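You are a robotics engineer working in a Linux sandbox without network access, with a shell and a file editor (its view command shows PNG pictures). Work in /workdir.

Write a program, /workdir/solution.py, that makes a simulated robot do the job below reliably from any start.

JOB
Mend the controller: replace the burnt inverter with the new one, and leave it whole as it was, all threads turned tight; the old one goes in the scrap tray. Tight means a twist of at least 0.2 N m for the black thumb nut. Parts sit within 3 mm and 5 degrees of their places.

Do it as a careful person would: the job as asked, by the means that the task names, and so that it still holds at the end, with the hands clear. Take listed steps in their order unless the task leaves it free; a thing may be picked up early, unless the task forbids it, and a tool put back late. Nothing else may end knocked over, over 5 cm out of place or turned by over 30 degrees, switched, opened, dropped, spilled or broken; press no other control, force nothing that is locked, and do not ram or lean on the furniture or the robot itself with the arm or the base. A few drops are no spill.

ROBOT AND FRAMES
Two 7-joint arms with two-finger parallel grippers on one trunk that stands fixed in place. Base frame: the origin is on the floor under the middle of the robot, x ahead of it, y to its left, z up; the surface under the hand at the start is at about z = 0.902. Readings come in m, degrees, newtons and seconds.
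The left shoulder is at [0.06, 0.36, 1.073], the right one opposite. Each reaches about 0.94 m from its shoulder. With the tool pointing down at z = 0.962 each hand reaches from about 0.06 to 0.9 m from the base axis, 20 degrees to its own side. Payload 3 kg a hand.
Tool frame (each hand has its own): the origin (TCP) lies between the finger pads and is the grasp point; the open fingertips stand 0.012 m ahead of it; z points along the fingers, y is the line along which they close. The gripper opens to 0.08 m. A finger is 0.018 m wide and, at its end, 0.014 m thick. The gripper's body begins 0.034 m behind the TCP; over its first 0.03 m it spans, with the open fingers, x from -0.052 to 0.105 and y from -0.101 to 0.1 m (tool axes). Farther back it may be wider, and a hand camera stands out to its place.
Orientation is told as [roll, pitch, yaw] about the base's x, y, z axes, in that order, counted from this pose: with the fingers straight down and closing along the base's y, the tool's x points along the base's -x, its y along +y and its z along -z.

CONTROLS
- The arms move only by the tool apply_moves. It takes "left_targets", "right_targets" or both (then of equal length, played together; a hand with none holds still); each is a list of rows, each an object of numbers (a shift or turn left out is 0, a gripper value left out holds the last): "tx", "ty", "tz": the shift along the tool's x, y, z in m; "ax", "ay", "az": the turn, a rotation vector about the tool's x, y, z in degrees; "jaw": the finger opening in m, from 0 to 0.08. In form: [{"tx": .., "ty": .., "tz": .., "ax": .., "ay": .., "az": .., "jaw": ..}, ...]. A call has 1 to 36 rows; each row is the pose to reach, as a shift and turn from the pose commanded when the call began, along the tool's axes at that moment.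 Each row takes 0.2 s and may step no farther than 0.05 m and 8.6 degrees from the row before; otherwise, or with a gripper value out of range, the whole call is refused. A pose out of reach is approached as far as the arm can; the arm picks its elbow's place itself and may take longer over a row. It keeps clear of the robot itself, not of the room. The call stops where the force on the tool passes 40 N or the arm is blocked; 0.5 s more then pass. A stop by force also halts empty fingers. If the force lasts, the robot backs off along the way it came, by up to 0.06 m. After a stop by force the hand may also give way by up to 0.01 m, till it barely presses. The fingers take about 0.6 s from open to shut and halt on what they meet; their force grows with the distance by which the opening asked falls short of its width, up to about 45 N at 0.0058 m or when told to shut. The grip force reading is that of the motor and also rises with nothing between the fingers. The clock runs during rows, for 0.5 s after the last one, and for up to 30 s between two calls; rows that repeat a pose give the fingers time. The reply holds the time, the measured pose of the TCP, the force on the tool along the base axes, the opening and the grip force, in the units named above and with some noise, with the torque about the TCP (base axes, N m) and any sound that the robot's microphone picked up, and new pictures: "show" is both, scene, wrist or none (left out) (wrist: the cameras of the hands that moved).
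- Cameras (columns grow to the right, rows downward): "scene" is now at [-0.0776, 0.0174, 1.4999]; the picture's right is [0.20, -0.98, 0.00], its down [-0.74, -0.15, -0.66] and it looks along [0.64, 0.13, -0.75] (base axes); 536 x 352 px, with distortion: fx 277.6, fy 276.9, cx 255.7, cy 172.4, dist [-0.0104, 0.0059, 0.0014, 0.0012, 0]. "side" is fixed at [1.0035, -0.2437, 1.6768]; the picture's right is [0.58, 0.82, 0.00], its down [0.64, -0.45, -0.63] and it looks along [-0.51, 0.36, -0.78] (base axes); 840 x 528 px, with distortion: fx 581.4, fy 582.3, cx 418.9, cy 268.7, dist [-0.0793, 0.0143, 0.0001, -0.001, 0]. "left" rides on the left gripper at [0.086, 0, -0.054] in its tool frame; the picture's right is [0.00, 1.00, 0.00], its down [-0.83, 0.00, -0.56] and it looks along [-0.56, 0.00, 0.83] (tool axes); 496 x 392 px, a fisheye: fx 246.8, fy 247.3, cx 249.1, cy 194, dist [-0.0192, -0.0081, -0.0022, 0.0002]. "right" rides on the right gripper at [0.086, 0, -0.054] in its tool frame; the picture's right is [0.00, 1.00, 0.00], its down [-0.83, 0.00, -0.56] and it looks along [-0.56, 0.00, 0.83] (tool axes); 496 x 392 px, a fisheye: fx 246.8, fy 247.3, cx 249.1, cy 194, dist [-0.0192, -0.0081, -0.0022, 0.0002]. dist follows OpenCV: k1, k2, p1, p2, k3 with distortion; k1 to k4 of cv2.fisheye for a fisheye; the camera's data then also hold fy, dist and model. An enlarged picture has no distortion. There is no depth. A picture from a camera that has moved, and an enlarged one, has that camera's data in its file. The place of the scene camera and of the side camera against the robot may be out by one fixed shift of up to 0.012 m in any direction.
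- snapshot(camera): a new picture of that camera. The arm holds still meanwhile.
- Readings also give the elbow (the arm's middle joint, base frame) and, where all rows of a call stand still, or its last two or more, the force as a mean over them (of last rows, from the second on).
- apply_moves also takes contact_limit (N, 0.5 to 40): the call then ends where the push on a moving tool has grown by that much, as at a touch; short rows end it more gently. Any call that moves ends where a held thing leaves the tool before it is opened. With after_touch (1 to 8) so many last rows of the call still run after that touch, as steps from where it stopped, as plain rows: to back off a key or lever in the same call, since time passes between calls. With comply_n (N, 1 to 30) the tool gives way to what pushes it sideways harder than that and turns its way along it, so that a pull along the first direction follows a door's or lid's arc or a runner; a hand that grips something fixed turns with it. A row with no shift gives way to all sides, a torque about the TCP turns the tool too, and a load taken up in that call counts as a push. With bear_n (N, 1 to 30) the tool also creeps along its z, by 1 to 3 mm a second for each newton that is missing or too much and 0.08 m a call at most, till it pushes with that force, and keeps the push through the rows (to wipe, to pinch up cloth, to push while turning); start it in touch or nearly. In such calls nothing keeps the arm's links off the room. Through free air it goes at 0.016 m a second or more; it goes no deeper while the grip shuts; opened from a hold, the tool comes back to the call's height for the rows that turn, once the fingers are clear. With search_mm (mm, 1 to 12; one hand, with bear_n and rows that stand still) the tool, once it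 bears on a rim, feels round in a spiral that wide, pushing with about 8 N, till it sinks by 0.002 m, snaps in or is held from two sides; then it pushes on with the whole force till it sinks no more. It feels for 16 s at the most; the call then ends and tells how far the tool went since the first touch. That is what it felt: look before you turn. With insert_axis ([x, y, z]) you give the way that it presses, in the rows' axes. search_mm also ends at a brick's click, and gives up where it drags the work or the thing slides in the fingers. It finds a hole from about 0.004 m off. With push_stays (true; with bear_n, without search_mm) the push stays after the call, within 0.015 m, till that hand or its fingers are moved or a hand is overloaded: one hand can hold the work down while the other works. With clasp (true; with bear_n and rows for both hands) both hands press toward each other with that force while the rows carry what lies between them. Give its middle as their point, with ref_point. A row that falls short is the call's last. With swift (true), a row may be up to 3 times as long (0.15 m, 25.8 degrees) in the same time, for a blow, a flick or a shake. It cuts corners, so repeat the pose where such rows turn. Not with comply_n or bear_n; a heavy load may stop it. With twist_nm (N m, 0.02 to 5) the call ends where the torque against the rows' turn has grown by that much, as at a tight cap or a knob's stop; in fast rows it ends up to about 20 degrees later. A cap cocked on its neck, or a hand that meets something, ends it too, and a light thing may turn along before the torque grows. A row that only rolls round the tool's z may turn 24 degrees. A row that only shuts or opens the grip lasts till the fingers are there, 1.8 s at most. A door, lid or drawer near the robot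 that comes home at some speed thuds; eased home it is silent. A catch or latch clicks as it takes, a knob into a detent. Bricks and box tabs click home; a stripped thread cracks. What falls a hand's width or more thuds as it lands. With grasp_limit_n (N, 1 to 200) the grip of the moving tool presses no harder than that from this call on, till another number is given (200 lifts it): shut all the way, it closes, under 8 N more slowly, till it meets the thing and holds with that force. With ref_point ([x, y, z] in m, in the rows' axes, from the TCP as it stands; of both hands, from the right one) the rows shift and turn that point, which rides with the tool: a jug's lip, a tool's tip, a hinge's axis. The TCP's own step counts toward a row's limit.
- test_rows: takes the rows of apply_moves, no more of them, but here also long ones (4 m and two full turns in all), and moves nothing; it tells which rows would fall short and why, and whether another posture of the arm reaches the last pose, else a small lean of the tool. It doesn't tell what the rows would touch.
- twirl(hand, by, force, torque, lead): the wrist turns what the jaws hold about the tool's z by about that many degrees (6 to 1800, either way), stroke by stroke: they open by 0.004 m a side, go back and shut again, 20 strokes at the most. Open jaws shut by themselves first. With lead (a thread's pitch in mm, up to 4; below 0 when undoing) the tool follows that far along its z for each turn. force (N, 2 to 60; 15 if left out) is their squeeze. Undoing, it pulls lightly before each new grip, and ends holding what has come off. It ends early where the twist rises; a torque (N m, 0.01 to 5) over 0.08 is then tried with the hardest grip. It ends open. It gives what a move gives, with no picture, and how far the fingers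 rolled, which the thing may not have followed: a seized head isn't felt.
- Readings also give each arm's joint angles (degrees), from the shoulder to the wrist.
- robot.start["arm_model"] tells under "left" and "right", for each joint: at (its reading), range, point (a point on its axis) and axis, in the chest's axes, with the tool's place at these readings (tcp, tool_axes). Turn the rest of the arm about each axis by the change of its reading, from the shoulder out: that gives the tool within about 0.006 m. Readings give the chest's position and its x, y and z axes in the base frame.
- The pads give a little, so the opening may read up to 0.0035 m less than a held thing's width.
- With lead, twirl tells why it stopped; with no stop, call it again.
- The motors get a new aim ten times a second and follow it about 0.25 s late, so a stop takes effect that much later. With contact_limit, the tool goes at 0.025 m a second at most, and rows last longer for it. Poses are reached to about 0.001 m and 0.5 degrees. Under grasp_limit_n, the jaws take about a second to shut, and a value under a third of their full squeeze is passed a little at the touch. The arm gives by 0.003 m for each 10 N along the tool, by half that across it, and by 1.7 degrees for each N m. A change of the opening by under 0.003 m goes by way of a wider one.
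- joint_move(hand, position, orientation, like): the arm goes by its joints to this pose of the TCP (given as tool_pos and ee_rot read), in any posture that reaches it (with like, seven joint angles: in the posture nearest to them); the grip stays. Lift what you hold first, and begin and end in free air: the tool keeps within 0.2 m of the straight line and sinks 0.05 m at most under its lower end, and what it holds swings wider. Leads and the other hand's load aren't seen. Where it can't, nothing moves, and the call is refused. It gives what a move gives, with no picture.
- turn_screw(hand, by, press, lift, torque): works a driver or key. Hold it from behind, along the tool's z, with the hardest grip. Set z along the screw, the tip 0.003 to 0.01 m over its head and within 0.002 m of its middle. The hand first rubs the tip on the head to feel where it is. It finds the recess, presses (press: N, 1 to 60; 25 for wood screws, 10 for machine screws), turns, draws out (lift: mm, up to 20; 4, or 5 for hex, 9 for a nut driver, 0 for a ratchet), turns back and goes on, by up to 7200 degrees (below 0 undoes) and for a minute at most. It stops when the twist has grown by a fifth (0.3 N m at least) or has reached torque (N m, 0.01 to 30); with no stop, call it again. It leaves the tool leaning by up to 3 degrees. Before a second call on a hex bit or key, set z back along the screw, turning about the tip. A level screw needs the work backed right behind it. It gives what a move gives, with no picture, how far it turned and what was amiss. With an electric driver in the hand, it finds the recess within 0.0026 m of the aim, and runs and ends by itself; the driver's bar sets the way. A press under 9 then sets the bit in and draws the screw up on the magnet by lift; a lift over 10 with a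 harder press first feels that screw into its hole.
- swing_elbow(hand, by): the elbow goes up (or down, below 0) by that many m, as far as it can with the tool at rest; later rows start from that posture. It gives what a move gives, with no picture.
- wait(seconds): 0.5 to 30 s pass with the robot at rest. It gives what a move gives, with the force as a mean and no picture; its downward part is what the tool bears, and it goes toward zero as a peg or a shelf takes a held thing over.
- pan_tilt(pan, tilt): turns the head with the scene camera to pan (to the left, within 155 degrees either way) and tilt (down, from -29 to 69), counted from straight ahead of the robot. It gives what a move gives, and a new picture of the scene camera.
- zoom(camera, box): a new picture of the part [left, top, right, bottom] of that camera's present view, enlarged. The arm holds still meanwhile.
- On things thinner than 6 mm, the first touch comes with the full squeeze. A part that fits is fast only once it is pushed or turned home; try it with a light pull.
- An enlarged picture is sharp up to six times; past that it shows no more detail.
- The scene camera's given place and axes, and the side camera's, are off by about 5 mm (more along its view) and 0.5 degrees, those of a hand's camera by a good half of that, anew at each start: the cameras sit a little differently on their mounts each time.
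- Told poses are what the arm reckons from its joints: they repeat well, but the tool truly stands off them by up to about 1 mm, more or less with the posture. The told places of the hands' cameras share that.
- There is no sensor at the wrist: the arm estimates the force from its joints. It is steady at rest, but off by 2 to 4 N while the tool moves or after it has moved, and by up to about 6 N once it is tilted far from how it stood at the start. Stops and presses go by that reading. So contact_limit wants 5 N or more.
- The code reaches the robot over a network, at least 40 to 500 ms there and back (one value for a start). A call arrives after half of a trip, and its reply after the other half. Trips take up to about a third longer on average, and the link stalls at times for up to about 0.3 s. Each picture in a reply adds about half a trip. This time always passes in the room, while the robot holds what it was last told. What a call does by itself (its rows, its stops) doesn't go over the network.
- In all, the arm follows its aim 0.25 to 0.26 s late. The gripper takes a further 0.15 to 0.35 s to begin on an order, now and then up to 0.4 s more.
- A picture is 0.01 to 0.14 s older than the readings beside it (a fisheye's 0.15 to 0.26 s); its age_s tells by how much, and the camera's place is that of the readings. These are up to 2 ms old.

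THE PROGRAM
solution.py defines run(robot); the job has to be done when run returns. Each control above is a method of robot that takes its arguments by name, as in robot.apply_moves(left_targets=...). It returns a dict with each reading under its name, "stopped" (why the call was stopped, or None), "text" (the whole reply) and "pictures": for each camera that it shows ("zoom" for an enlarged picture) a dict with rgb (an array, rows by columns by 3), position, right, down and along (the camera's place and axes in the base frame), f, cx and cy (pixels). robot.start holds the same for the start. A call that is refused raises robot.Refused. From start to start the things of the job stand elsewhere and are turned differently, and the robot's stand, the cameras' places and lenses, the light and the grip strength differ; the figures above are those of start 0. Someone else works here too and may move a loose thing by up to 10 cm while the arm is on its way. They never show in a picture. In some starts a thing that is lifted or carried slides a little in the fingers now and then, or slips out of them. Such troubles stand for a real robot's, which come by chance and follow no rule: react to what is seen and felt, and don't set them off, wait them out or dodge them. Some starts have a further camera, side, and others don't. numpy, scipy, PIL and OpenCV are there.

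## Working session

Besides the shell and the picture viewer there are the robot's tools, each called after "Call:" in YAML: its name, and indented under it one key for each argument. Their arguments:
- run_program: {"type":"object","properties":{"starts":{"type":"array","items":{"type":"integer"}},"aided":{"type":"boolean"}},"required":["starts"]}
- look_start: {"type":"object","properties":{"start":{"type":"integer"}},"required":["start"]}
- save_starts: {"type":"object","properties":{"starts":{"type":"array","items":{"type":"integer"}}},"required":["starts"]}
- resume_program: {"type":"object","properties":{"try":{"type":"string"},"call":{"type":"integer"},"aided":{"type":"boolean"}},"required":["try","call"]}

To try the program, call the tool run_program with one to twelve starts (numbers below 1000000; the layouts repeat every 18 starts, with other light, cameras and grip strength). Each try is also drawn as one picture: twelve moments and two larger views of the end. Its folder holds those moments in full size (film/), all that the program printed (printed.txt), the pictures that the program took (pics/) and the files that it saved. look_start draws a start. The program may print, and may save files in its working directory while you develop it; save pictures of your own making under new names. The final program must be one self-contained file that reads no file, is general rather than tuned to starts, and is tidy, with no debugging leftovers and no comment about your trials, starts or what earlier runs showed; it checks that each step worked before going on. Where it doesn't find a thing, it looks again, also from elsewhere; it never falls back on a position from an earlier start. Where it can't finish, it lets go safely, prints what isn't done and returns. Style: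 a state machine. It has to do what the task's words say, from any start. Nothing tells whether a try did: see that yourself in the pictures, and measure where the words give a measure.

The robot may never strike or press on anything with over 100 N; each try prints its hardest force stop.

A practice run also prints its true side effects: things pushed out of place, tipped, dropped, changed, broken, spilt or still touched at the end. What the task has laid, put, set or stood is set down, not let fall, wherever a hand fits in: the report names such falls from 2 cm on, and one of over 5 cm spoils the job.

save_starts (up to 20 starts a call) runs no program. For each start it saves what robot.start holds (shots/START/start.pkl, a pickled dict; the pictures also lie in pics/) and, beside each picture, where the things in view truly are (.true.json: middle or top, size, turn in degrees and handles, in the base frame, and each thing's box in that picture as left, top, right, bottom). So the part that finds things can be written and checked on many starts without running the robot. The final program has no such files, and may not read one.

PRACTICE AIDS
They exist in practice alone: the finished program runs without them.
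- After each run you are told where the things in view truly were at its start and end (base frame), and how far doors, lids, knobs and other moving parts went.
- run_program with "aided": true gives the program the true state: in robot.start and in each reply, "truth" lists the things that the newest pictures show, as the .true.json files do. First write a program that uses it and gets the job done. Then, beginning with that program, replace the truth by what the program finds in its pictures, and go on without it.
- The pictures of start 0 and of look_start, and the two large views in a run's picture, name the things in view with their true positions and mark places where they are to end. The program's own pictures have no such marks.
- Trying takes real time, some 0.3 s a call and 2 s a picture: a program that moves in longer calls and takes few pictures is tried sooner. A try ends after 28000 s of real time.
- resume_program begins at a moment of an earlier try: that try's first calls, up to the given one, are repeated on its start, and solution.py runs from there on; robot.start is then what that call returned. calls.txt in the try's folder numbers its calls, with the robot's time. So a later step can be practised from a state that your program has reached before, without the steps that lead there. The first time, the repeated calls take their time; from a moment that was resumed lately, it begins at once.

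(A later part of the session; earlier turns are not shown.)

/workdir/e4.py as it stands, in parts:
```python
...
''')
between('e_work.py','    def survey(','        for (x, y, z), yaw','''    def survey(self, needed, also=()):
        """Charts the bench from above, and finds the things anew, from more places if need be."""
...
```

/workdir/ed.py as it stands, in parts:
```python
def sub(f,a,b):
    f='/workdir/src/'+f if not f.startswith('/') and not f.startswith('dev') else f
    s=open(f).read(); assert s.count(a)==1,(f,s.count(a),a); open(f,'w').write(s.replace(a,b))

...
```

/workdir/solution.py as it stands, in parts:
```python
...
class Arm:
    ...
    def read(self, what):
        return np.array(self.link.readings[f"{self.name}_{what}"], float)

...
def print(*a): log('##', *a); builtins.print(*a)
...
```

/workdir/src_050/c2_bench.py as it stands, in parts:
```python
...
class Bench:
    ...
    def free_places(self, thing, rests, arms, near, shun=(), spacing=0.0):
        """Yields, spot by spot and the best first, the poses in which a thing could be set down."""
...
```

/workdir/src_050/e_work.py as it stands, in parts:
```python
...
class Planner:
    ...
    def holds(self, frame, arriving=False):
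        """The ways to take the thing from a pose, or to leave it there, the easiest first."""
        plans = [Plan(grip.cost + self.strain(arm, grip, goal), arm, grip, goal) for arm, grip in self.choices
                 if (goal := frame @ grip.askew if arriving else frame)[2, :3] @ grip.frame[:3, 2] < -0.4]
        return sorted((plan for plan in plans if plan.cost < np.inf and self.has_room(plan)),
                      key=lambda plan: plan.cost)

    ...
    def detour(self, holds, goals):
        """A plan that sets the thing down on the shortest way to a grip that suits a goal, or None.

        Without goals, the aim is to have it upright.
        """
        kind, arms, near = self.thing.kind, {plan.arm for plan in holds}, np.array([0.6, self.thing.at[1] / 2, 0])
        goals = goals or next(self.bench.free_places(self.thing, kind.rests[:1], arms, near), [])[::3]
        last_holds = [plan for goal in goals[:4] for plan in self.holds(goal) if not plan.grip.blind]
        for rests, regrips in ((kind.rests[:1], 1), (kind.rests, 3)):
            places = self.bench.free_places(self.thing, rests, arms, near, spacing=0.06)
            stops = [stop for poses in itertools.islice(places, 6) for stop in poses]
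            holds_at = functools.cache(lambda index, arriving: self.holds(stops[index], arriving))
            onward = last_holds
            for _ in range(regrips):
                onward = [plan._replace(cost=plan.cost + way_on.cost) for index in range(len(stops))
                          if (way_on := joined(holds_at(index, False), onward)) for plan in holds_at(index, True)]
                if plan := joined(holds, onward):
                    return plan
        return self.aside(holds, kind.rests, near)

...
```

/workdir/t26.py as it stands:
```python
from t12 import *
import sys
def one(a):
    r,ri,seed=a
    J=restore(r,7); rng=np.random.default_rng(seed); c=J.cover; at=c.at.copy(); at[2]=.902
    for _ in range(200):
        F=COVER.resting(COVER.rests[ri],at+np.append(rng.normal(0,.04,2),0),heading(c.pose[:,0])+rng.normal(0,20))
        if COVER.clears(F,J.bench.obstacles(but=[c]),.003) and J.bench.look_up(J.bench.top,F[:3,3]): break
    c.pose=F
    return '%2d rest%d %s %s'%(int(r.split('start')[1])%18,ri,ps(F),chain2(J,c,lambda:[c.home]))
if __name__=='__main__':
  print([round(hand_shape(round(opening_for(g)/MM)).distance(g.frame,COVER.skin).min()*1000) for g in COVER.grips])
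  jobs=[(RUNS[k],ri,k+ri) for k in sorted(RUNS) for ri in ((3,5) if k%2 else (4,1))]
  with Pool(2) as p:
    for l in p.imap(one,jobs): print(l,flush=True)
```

```bash
cd /workdir && export OMP_NUM_THREADS=1 && python - <<'E'
from ed import sub
sub('e_work.py','''        for rests, regrips in ((kind.rests[:1], 1), (kind.rests, 3)):
            places = self.bench.free_places(self.thing, rests, arms, near, spacing=0.06)
            stops = [stop for poses in itertools.islice(places, 6) for stop in poses]
            holds_at = functools.cache(lambda index, arriving: self.holds(stops[index], arriving))
''','''        stops = []
        holds_at = functools.cache(lambda index, arriving: self.holds(stops[index], arriving))
        for rests, regrips in ((kind.rests[:1], 1), (kind.rests[1:], 3)):
            places = self.bench.free_places(self.thing, rests, arms, near, spacing=0.06)
            stops += [stop for poses in itertools.islice(places, 6) for stop in poses]
''')
E
./build.sh && python t26.py && python t20.py
```

```text
1917 solution.py
[6, 6, 6, 6, 6, 6, 6, 6, 6, 6, 6, 6, 6, 6, 6, 6, 6, 6, 6, 6, 6, 6, 6, 6, 6, 6, 6, 6, 6, 6, 6, 6, 6, 6, 6, 6, 6, 6, 6, 6, 6, 6, 6, 6, 6, 7, 7, 7, 7, 7, 7, 7, 7, 7, 7, 7, 7, 7, 7, 7, 7, 7, 7, 7, 7, 7, 7, 7, 7, 7, 7, 7, 7, 7, 7, 7, 7, 7, 6, 6, 6, 7, 6, 6, 6, 7, 6, 6, 6, 6]
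 0 rest4 (866.0 -255.6 931.0 y60.0 t90.0) r w54 35>55 t90 | r w54 0>0 t90 | r w58 65>25 t0 | r w58 7>7 t0  5s
 0 rest1 (853.4 -157.1 979.0 y66.7 t90.0) r w58 45>45 t90 | l w58 65>25 t0 | r w58 7>7 t0  3s
 1 rest3 (702.4 283.2 931.0 y-146.7 t90.0) l w54 35>55 t90 | l w58 65>25 t0 | l w58 0>0 t0  3s
 1 rest5 (722.9 330.7 929.0 y-152.9 t0.0) r w58 45>45 t90 | l w58 65>25 t0 | l w58 0>0 t0  3s
 2 rest4 (584.3 -219.8 931.0 y117.0 t90.0) r w54 45>45 t90 | l w58 65>25 t0 | l w58 0>0 t0  2s
 2 rest1 (567.1 -278.5 979.0 y85.7 t90.0) l w58 65>25 t0 | l w58 0>0 t0  1s
 3 rest3 (832.6 -103.1 931.0 y128.6 t90.0) - | shift[13.  8.] | r w54 45>45 t90 | r w58 65>25 t0 | r w58 14>14 t0  4s
 3 rest5 (772.3 -74.5 929.0 y169.2 t0.0) shift[ 0. 25.] | r w58 35>55 t90 | l w58 65>25 t0 | l w58 0>0 t0  3s
 4 rest4 (520.5 -53.7 931.0 y62.7 t90.0) l w54 35>55 t90 | l w58 65>25 t0 | r w58 0>0 t0  4s
 4 rest1 (558.0 -53.2 979.0 y85.0 t90.0) l w58 65>25 t0 | r w58 0>0 t0  1s
 5 rest3 (561.1 -243.0 931.0 y153.1 t90.0) r w54 35>55 t90 | r w54 0>0 t90 | r w58 65>25 t0 | r w58 0>0 t0  8s
 5 rest5 (586.5 -218.5 929.0 y164.7 t0.0) l w58 35>55 t90 | r w58 65>25 t0 | r w58 0>0 t0  3s
 6 rest4 (546.3 261.9 931.0 y74.3 t90.0) l w54 35>55 t90 | l w58 65>25 t0 | l w58 0>0 t0  4s
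 6 rest1 (590.4 302.9 979.0 y84.5 t90.0) l w58 65>25 t0 | l w58 0>0 t0  1s
 7 rest3 (575.8 -9.6 931.0 y74.3 t90.0) l w54 35>55 t90 | r w58 65>25 t0 | r w58 14>14 t0  4s
 7 rest5 (619.7 61.3 929.0 y104.8 t0.0) r w58 35>55 t90 | l w58 65>25 t0 | r w58 14>14 t0  4s
 8 rest4 (659.3 -260.2 931.0 y160.1 t90.0) r w54 45>45 t90 | l w58 65>25 t0 | l w58 0>0 t0  3s
 8 rest1 (587.2 -249.6 979.0 y117.0 t90.0) r w54 0>0 t90 | r w58 65>25 t0 | r w58 0>0 t0  3s
 9 rest3 (640.0 -318.7 931.0 y104.6 t90.0) r w54 35>55 t90 | r w58 65>25 t0 | r w58 0>0 t0  4s
 9 rest5 (641.6 -340.0 929.0 y110.2 t0.0) r w58 35>55 t90 | l w58 65>25 t0 | r w58 0>0 t0  3s
10 rest4 (601.2 360.3 931.0 y110.5 t90.0) l w54 35>55 t90 | l w58 65>25 t0 | l w58 0>0 t0  3s
10 rest1 (601.2 394.2 979.0 y114.5 t90.0) l w58 55>35 t0 | l w58 0>0 t0  1s
11 rest3 (591.9 -209.7 931.0 y110.4 t90.0) r w54 55>35 t90 | l w58 55>35 t0 | r w58 0>0 t0  3s
11 rest5 (566.8 -204.9 929.0 y110.8 t0.0) r w58 35>55 t90 | l w58 55>35 t0 | r w58 0>0 t0  3s
12 rest4 (632.4 -245.0 931.0 y121.6 t90.0) r w54 55>35 t90 | r w58 65>25 t0 | l w58 0>0 t0  4s
12 rest1 (600.8 -201.6 979.0 y164.2 t90.0) l w58 55>35 t0 | l w58 0>0 t0  1s
13 rest3 (666.4 -185.5 931.0 y110.9 t90.0) l w54 45>45 t90 | r w58 65>25 t0 | r w58 0>0 t0  2s
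13 rest5 (675.9 -187.9 929.0 y122.3 t0.0) r w58 45>45 t90 | l w58 55>35 t0 | l w58 0>0 t0  2s
14 rest4 (612.6 85.4 931.0 y103.3 t90.0) l w54 35>55 t90 | l w58 65>25 t0 | l w58 0>0 t0  4s
14 rest1 (572.7 93.1 979.0 y97.7 t90.0) l w58 55>35 t0 | l w58 0>0 t0  1s
15 rest3 (546.3 -80.2 931.0 y107.9 t90.0) r w54 35>55 t90 | r w58 65>25 t0 | l w58 0>0 t0  4s
15 rest5 (576.2 -112.6 929.0 y117.4 t0.0) r w58 35>55 t90 | l w58 65>25 t0 | l w58 0>0 t0  4s
16 rest4 (576.0 -81.9 931.0 y118.0 t90.0) r w54 35>55 t90 | r w58 65>25 t0 | l w58 0>0 t0  4s
16 rest1 (540.0 -205.8 979.0 y90.4 t90.0) l w58 65>25 t0 | l w58 0>0 t0  1s
17 rest3 (576.1 -161.5 931.0 y117.9 t90.0) r w54 45>45 t90 | r w58 65>25 t0 | r w58 0>0 t0  3s
17 rest5 (534.6 -257.9 929.0 y64.0 t0.0) r w58 35>55 t90 | l w58 65>25 t0 | l w58 0>0 t0  3s
 0 pull r -10 help -50 // l w38 20>20 // r w58 0>0 // l w25 0>0 // r w25 0>0
 1 pull r -10 help -40 // shift[  0. -10.] | r w16 44>45 | r w38 0>0  15s // l w58 0>0 // l w25 0>0 // r w25 0>0
 2 pull r -10 help -50 // - | - | - | l w38 20>20 | l w38 0>0  37s // r w58 0>0 // l w25 0>0 // r w25 0>0
 3 pull r -10 help -50 // l w38 10>10 // r w58 0>0 // l w25 0>0 // l w25 0>0
 4 pull r -10 help -50 // l w38 1>0 // r w58 0>0 // l w25 0>0 // r w25 0>0
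 5 pull r -10 help -50 // l w38 0>0 // r w58 0>0 // l w25 0>0 // r w25 0>0
 6 pull r -10 help -50 // l w38 20>20 // l w58 0>0 // l w25 0>0 // r w25 0>0
 7 pull r -10 help -50 // l w38 30>30 // r w58 14>14 // l w25 0>0 // r w25 0>0
 8 pull r -10 help -50 // l w38 0>0 // r w58 0>0 // r w25 0>0 // r w25 0>0
 9 pull r -10 help -50 // r w38 10>10 // r w58 0>0 // r w25 0>0 // r w25 0>0
10 pull r -10 help -50 // l w38 20>20 // l w58 0>0 // l w25 0>0 // r w25 0>0
11 pull r -10 help -40 // l w38 0>0 // r w58 0>0 // l w25 0>0 // r w25 0>0
12 pull r -10 help -50 // shift[ 10. -17.] | l w16 45>45 | l w38 0>0  14s // r w58 0>0 // l w25 0>0 // r w25 0>0
13 pull r -10 help -50 // l w38 0>0 // r w58 0>0 // l w25 0>0 // r w25 0>0
14 pull l -30 help -50 // l w38 3>0 // l w58 0>0 // l w25 0>0 // l w25 0>0
15 pull r -10 help -50 // l w38 20>20 | l w38 0>0  14s // r w58 0>0 // l w25 0>0 // l w25 0>0
16 pull r -10 help -50 // l w16 30>30 | l w38 0>0  12s // l w58 0>0 // l w25 0>0 // l w25 0>0
17 pull r -10 help -50 // l w38 20>20 t90 | l w38 30>60 | l w38 0>0  41s // r w58 0>0 // l w25 0>0 // r w25 0>0
```

```bash
cd /workdir && ./build.sh final && awk 'length>120{print FILENAME": "FNR}' solution.py; python -m pyflakes solution.py 2>&1 | head; python - <<'E'
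import ast,re,collections
s=open('solution.py').read(); t=ast.parse(s)
names=collections.Counter(re.findall(r'[A-Za-z_]\w*',s))
for n in ast.walk(t):
    if isinstance(n,(ast.FunctionDef,ast.ClassDef)) and names[n.name]<2: print('unused',n.name)
    if isinstance(n,ast.Name) and isinstance(n.ctx,ast.Store) and names[n.id]<2: print('unused',n.id)
    if isinstance(n,ast.Attribute) and isinstance(n.ctx,ast.Store) and names[n.attr]<2: print('unused',n.attr)
E
grep -n -i "open(\|truth\|pickle\|start [0-9]\|trial\|debug" solution.py; cat src/a_geom.py src/b1_shape.py src/c1_see.py; rm -rf src_050; cp -r src src_050
```

```text
1847 solution.py
python3.13: No module named pyflakes
"""Replaces the burnt inverter of the motor controller.

The job is a state machine (class Job). Things are found in the hand cameras' pictures by
fitting simple solid models; hand poses are chosen by reach and by clearance.
Lengths are in metres, angles in degrees, and poses are 4 x 4 matrices.
"""
import collections
import contextlib
import enum
import functools
import itertools

import cv2
import numpy as np
from scipy import ndimage
from scipy.spatial import distance
from scipy.spatial.transform import Rotation

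MM = 0.001
UP = np.array([0.0, 0.0, 1.0])


class Trouble(Exception):
    """A step did not work; the state machine looks again and retries."""


# ---------------------------------------------------------------- geometry

def pose(at=(0, 0, 0), turn=(0, 0, 0)):
    """Pose from a position and a rotation vector."""
    result = np.eye(4)
    result[:3, :3] = cv2.Rodrigues(np.radians(np.asarray(turn, float)))[0]
    result[:3, 3] = at
    return result


def level(at, yaw):
    return pose(at, (0, 0, yaw))


def inverse(frame):
    result = np.eye(4)
    result[:3, :3] = frame[:3, :3].T
    result[:3, 3] = -frame[:3, 3] @ frame[:3, :3]
    return result


def place(frame, points):
    return np.asarray(points, float) @ frame[:3, :3].T + frame[:3, 3]


def shifted(frame, by):
    result = frame.copy()
    result[:3, 3] += by
    return result


def turn_of(frame):
    return Rotation.from_matrix(frame[:3, :3]).as_rotvec(degrees=True)


def heading(vector):
    return np.degrees(np.arctan2(vector[1], vector[0]))


def wrap(angle, period=360):
    return (angle + period / 2) % period - period / 2


def length(vector):
    return np.linalg.norm(vector, axis=-1)


def unit(vector):
    return vector / max(length(vector), 1e-9)


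def apart(one, other):
    """Level distance between two poses."""
    return length(one[:2, 3] - other[:2, 3])


def angle_between(one, other):
    return np.degrees(np.arccos(np.clip((np.sum(one[:3, :3] * other[:3, :3]) - 1) / 2, -1, 1)))


HALF_TURN = pose(turn=(0, 0, 180))
FINGERS_DOWN = pose(turn=(0, 180, 0))


def tool_pose(at, yaw, lean=0):
    """Fingers down, camera looking toward yaw; a positive lean raises the camera's side."""
    return level(at, yaw) @ pose(turn=(0, lean, 0)) @ FINGERS_DOWN


def tilt_and_yaw(frame):
    """Splits a turn into a yaw followed by a tilt about a level axis."""
    axis = np.cross(UP, frame[:3, 2])
    tilt = unit(axis) * np.degrees(np.arctan2(length(axis), frame[2, 2]))
    return tilt, heading((pose(turn=-tilt) @ frame)[:3, 0])


# ---------------------------------------------------------------- solid models

class Prism:
    """A convex upright prism, given in millimetres."""

    def __init__(self, outline, low, high, colour=None, edges=True, smooth=False):
        outline, low, high = np.array(outline) * MM, low * MM, high * MM
        self.colour = colour
        rings = [np.column_stack([outline, np.full(len(outline), z)]) for z in (low, high)]
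        self.corners = np.vstack(rings)
        sides = np.cross(np.roll(rings[0], -1, axis=0) - rings[0], UP)
        self.normals = np.vstack([sides / length(sides)[:, None], UP, -UP])
        self.offsets = (self.normals @ self.corners.T).max(axis=1, keepdims=True)
        self.lines = loop(rings[0]) + loop(rings[1]) + ([] if smooth else list(zip(*rings))) if edges else []
        ends = zip(self.corners.min(axis=0), self.corners.max(axis=0))
        grid = np.array(list(itertools.product(
            *(np.linspace(a, b, int((b - a) / (5 * MM)) + 3) for a, b in ends))))
        depth = self.distance(grid)
        self.skin = np.vstack([*np.linspace(*rings, int((high - low) / (10 * MM)) + 2),
                               grid[(depth < 1e-6) & (depth > -2 * MM)]])

    def distance(self, points):
        return (self.normals @ points.T - self.offsets).max(axis=0)

    def hides(self, eye, points, grown):
        room = self.offsets + grown - self.normals @ eye[:, None]
        rate = self.normals @ (points - eye).T + 1e-12
        enter = np.where(rate < 0, room / rate, 0).max(axis=0)
        leave = np.where(rate > 0, room / rate, np.inf).min(axis=0)
        return (0 < enter) & (enter < np.minimum(leave, 1))


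def loop(points):
    return list(zip(points, np.roll(points, -1, axis=0)))


def oblong(size_x, size_y, x=0, y=0):
    return np.array([(1, 1), (-1, 1), (-1, -1), (1, -1)]) * (size_x / 2, size_y / 2) + (x, y)


def disc(diameter, x=0, sides=16):
    angles = 2 * np.pi * np.arange(sides) / sides
    return diameter / 2 * np.column_stack([np.cos(angles), np.sin(angles)]) + (x, 0)


def drawn(outline, z):
    """The lines of an outline that is painted on, or cut into, a level face."""
    return loop(np.column_stack([outline, np.full(len(outline), z)]) * MM)


class Shape:
    """Prisms, and points spread along their edges and along further lines."""

    def __init__(self, prisms, lines=(), spacing=2):
        self.prisms = prisms
        self.corners = np.vstack([prism.corners for prism in prisms])
        self.skin = np.vstack([prism.skin for prism in prisms])
        points, tangents = [], []
        for start, end in itertools.chain(lines, *(prism.lines for prism in prisms)):
            count = max(1, round(length(end - start) / (spacing * MM)))
            points += [start + (end - start) * (step + 0.5) / count for step in range(count)]
            tangents += [(end - start) / length(end - start)] * count
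        self.points, self.tangents = np.array(points), np.array(tangents)

    def distance(self, frame, points):
        points = place(inverse(frame), points)
        return np.min([prism.distance(points) for prism in self.prisms], axis=0)

    def clears(self, frame, points, gap):
        corners = place(frame, self.corners)
        for axis, (low, high) in enumerate(zip(corners.min(axis=0) - gap, corners.max(axis=0) + gap)):
            points = points.compress((points[:, axis] > low) & (points[:, axis] < high), axis=0)
        return not len(points) or self.distance(frame, points).min() >= gap

    def hang(self, frame):
        """How far the lowest corner lies under the origin."""
        return -(self.corners @ frame[2, :3]).min()

    def bottom(self, frame):
        return frame[2, 3] - self.hang(frame)

    def hides(self, frame, eye, points, grown, but=None):
        eye, points = place(inverse(frame), eye), place(inverse(frame), points)
        return np.any([prism.hides(eye, points, grown) & (prism is not but) for prism in self.prisms], axis=0)


def skins(solids):
    return np.vstack([np.zeros((0, 3))] + [place(frame, shape.skin) for shape, frame in solids])


# ---------------------------------------------------------------- pictures

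DOUBTFUL, PLAIN = 0.28, 0.5      # degrees of likeness between a model and the pictures


def camera_frame(picture):
    frame = np.eye(4)
    frame[:3] = np.column_stack([picture[key] for key in ("right", "down", "along", "position")])
    return frame


class View:
    """A picture, its camera, the mat's colour in it, and the (shape, pose) pairs in the way."""

    def __init__(self, picture, frame, blockers=(), mat=None):
        self.frame, self.eye, self.blockers, self.mat = frame, frame[:3, 3], blockers, mat
        self.rgb = np.float32(picture["rgb"])
        self.size = np.array(self.rgb.shape[1::-1])
        self.focal = np.array([picture["f"], picture.get("fy", picture["f"])])
        self.centre = np.array([picture["cx"], picture["cy"]])
        self.fisheye = picture["dist"] if picture.get("model") == "fisheye" else None
        smooth = cv2.GaussianBlur(np.sqrt(self.rgb + 4), (0, 0), 1.4 if self.fisheye is None else 0.7)
        self.slopes = [cv2.Sobel(smooth, cv2.CV_32F, *order) for order in ((1, 0), (0, 1))]

    def colours(self):
        """A mask for each colour. Colours are judged against the mat's, which takes out the cast."""
        smooth = cv2.GaussianBlur(self.rgb, (0, 0), 2 if self.fisheye is None else 0.8)
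        red, green, blue = np.log((smooth + 4) / (self.mat + 4)).transpose(2, 0, 1)
        red, blue = red - green, blue - green
        masks = {"mat": (np.hypot(red, blue) < 0.16) & (red - blue < 0.12) & (abs(green + 0.2) < 0.65),
                 "black": (np.hypot(red - 0.15, blue + 0.08) < 0.14) & (red - blue > 0.1) & (green < 0.1),
                 "blue": (blue > 0.16) & (red < 0.1),
                 "red": (red > 0.55) & (blue > -0.35),
                 "green": (red < -0.15) & (blue < -0.2),
                 "brown": (red > 0.28) & (blue < -0.35 * red)}
        return {name: np.float32(mask) for name, mask in masks.items()}

    def coloured(self, colour, points):
        return sample(self.colours[colour], self.project(points))

    def project(self, points):
        """Pixels of points; those outside the lens' field land far off the picture."""
        local = place(inverse(self.frame), points)
        aside = length(local[..., :2]) + 1e-12
        angle = np.arctan2(aside, local[..., 2])
        if self.fisheye is None:
            radius = np.tan(angle)
        else:
            radius = angle * np.polyval([*self.fisheye[::-1], 1], angle ** 2)
        radius = np.where(angle < 1.05, radius, 10)
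        return local[..., :2] * (radius / aside)[..., None] * self.focal + self.centre

    def shows(self, points, margin=-0.3 * MM):
        pixels = self.project(points)
        shown = ((pixels > 2) & (pixels < self.size - 3)).all(axis=-1)
        for shape, frame in self.blockers:
            shown[shown] = ~shape.hides(frame, self.eye, points[shown], margin)
        return shown

    def edges(self, shape, frame):
        """The shape's edge points in sight, but for those on grazed faces, and the edges' normals."""
        points = place(frame, shape.points)
        keep = self.shows(points)
        across = np.linalg.svd([frame[:3, 3] - self.eye])[2][1:] * 0.16 * length(frame[:3, 3] - self.eye)
        for aside in (*across, *-across):
            keep[keep] = ~shape.hides(frame, self.eye + aside, points[keep], -0.15 * MM)
        along = self.project(place(frame, shape.points + MM * shape.tangents)) - self.project(points)
        normals = along[:, ::-1] * (1, -1) / (length(along)[:, None] + 1e-9)
        return shape.points[keep], normals[keep]

    def edge_profiles(self, pixels, normals, reach):
        """Strength (0 to 1) of the edges that cross each normal, pixel by pixel."""
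        spots = pixels[:, None] + np.arange(-reach, reach + 1)[:, None] * normals[:, None]
        slope_x, slope_y = (sample(slope, spots) for slope in self.slopes)
        x, y = normals.T[:, :, None, None]
        across, along = length(slope_x * x + slope_y * y), length(slope_x * y - slope_y * x)
        peak = across >= ndimage.maximum_filter1d(across, 3, axis=1)
        strength = np.maximum(across - 1.5 * along - 0.15, 0) * peak
        return strength / (strength + 0.6)


def sample(image, pixels):
    if pixels.ndim == 2:
        return sample(image, pixels[None])[0]
    return cv2.remap(image, np.float32(pixels), None, cv2.INTER_LINEAR)


def nudged(frame, change):
    """Shifts and turns a pose about its own origin, along the base's axes."""
    result = pose(turn=change[3:]) @ frame
    result[:3, 3] = frame[:3, 3] + change[:3]
    return result


class EdgeProbe:
    """A shape's edge points in one view, and how well the picture supports them when offset."""

    def __init__(self, shape, frame, view, spread):
        points, self.normals = view.edges(shape, frame)
        self.view, self.pixels, self.count = view, view.project(place(frame, points)), len(points)
        moved = [view.project(place(nudged(frame, change), points)) for change in np.diag(spread) / 100]
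        self.rates = 100 * ((moved - self.pixels) * self.normals).sum(axis=-1)
        self.table = None

    def tabulate(self, basis):
        sway = np.minimum(length((basis @ self.rates).T), 80)
        width = max(1.0, np.median(sway) / 6)
        peaks = self.view.edge_profiles(self.pixels, self.normals, int(2.5 * sway.max() + 3 * width))
        bell = -0.5 * (np.arange(-int(3 * width), int(3 * width) + 1) / width) ** 2
        self.table = np.exp(ndimage.grey_dilation(np.log(peaks + 1e-4), structure=bell[None]))

    def support(self, changes):
        span = self.table.shape[1]
        spot = np.clip(np.float32(changes @ self.rates) + span // 2, 0, span - 1.01)
        index, part = spot.astype(int) + np.arange(self.count) * span, spot % 1
        return (self.table.take(index) * (1 - part) + self.table.take(index + 1) * part).sum(axis=-1)


def fit_edges(shape, guess, views, spread, stages=(1, 0.25, 0.08, 0.025)):
    """The pose near a guess where the shape's edges match the pictures, and the share that do.

    The spread tells how far off the guess may be: three shifts in mm, three turns in degrees.
    Each stage is a random search, narrower than the last in what the pictures can tell apart.
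    """
    spread = np.multiply(spread, [MM, MM, MM, 1, 1, 1])
    dice = np.random.default_rng(0)
    found, match = np.zeros(6), 0.0
    for stage in stages:
        probes = [EdgeProbe(shape, nudged(guess, found * spread), view, spread) for view in views]
        probes = [probe for probe in probes if probe.count > 15]
        if not probes:
            return guess, 0.0
        count = sum(probe.count for probe in probes)
        rates = np.hstack([probe.rates / np.mean(length(probe.rates.T)) for probe in probes])
        effects, ways = np.linalg.eigh(rates @ rates.T / count)
        basis = (ways * stage / np.sqrt(np.maximum(effects, stage ** 2))).T * (spread > 0)
        for probe in probes:
            probe.tabulate(basis)
        best = np.zeros((1, 6))
        for scatter in (1, 0.5, 0.3, 0.15, 0.08):
            parents = best[dice.integers(len(best), size=500)]
            tries = np.vstack([best, parents + scatter * dice.normal(size=parents.shape) @ basis])
            shares = sum(probe.support(tries) for probe in probes) / count
            order = np.argsort(0.004 * length(found + tries) ** 2 - shares)
            best, match = tries[order[:25]], shares[order[0]]
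        found = found + best[0]
        match *= min(1.0, count / (0.15 * len(shape.points)))       # a glimpse proves little
    return nudged(guess, found * spread), match


def likeness(kind, frame, match, views):
    """The share of matching edges, less if the parts in sight lack their colours."""
    shares = [0.5] * 10
    for view, prism in itertools.product(views, kind.prisms):
        points = place(frame, 0.85 * prism.skin + 0.15 * prism.corners.mean(axis=0))
        points = points[view.shows(points) & ~kind.hides(frame, view.eye, points, 0.8 * MM, but=prism)]
        if prism.colour and len(points):
            shares.extend(view.coloured(prism.colour, points))
    return match * min(1.0, 0.2 + 1.6 * np.mean(shares))


def around(frame, radius):
    """A pose, and six more on a level ring round it."""
    return [frame] + [shifted(frame, (*offset, 0)) for offset in disc(2 * radius, sides=6)]


def best_fit(kind, guesses, views, spread):
    """The best pose that any of the guesses leads to, and its likeness."""
    def ranked(starts, **effort):
        fits = [fit_edges(kind, start, views, spread, **effort) for start in starts]
        fits = [(frame, likeness(kind, frame, match, views)) for frame, match in fits]
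        return sorted(fits, key=lambda fit: -fit[1])

    if len(guesses) > 4:
        guesses = [frame for frame, _ in ranked(guesses, stages=(1, 0.25))[:4]]
    return ranked(guesses)[0]


def label_patch(view, module):
    """The lettering on a module's top, seen square on."""
    x, y = np.mgrid[-5:5:51j, -16.5:16.5:166j]
    points = place(module, np.dstack([x, y, np.full_like(x, 21)]) * MM)
    return sample(view.rgb, view.project(points)).mean(axis=-1)


def reads_same_way(patch, other):
    same, opposite = (cv2.matchTemplate(patch, np.ascontiguousarray(turned[8:-8, 6:-6]), cv2.TM_CCOEFF_NORMED).max()
                      for turned in (other, other[::-1, ::-1]))
    return same >= opposite
```

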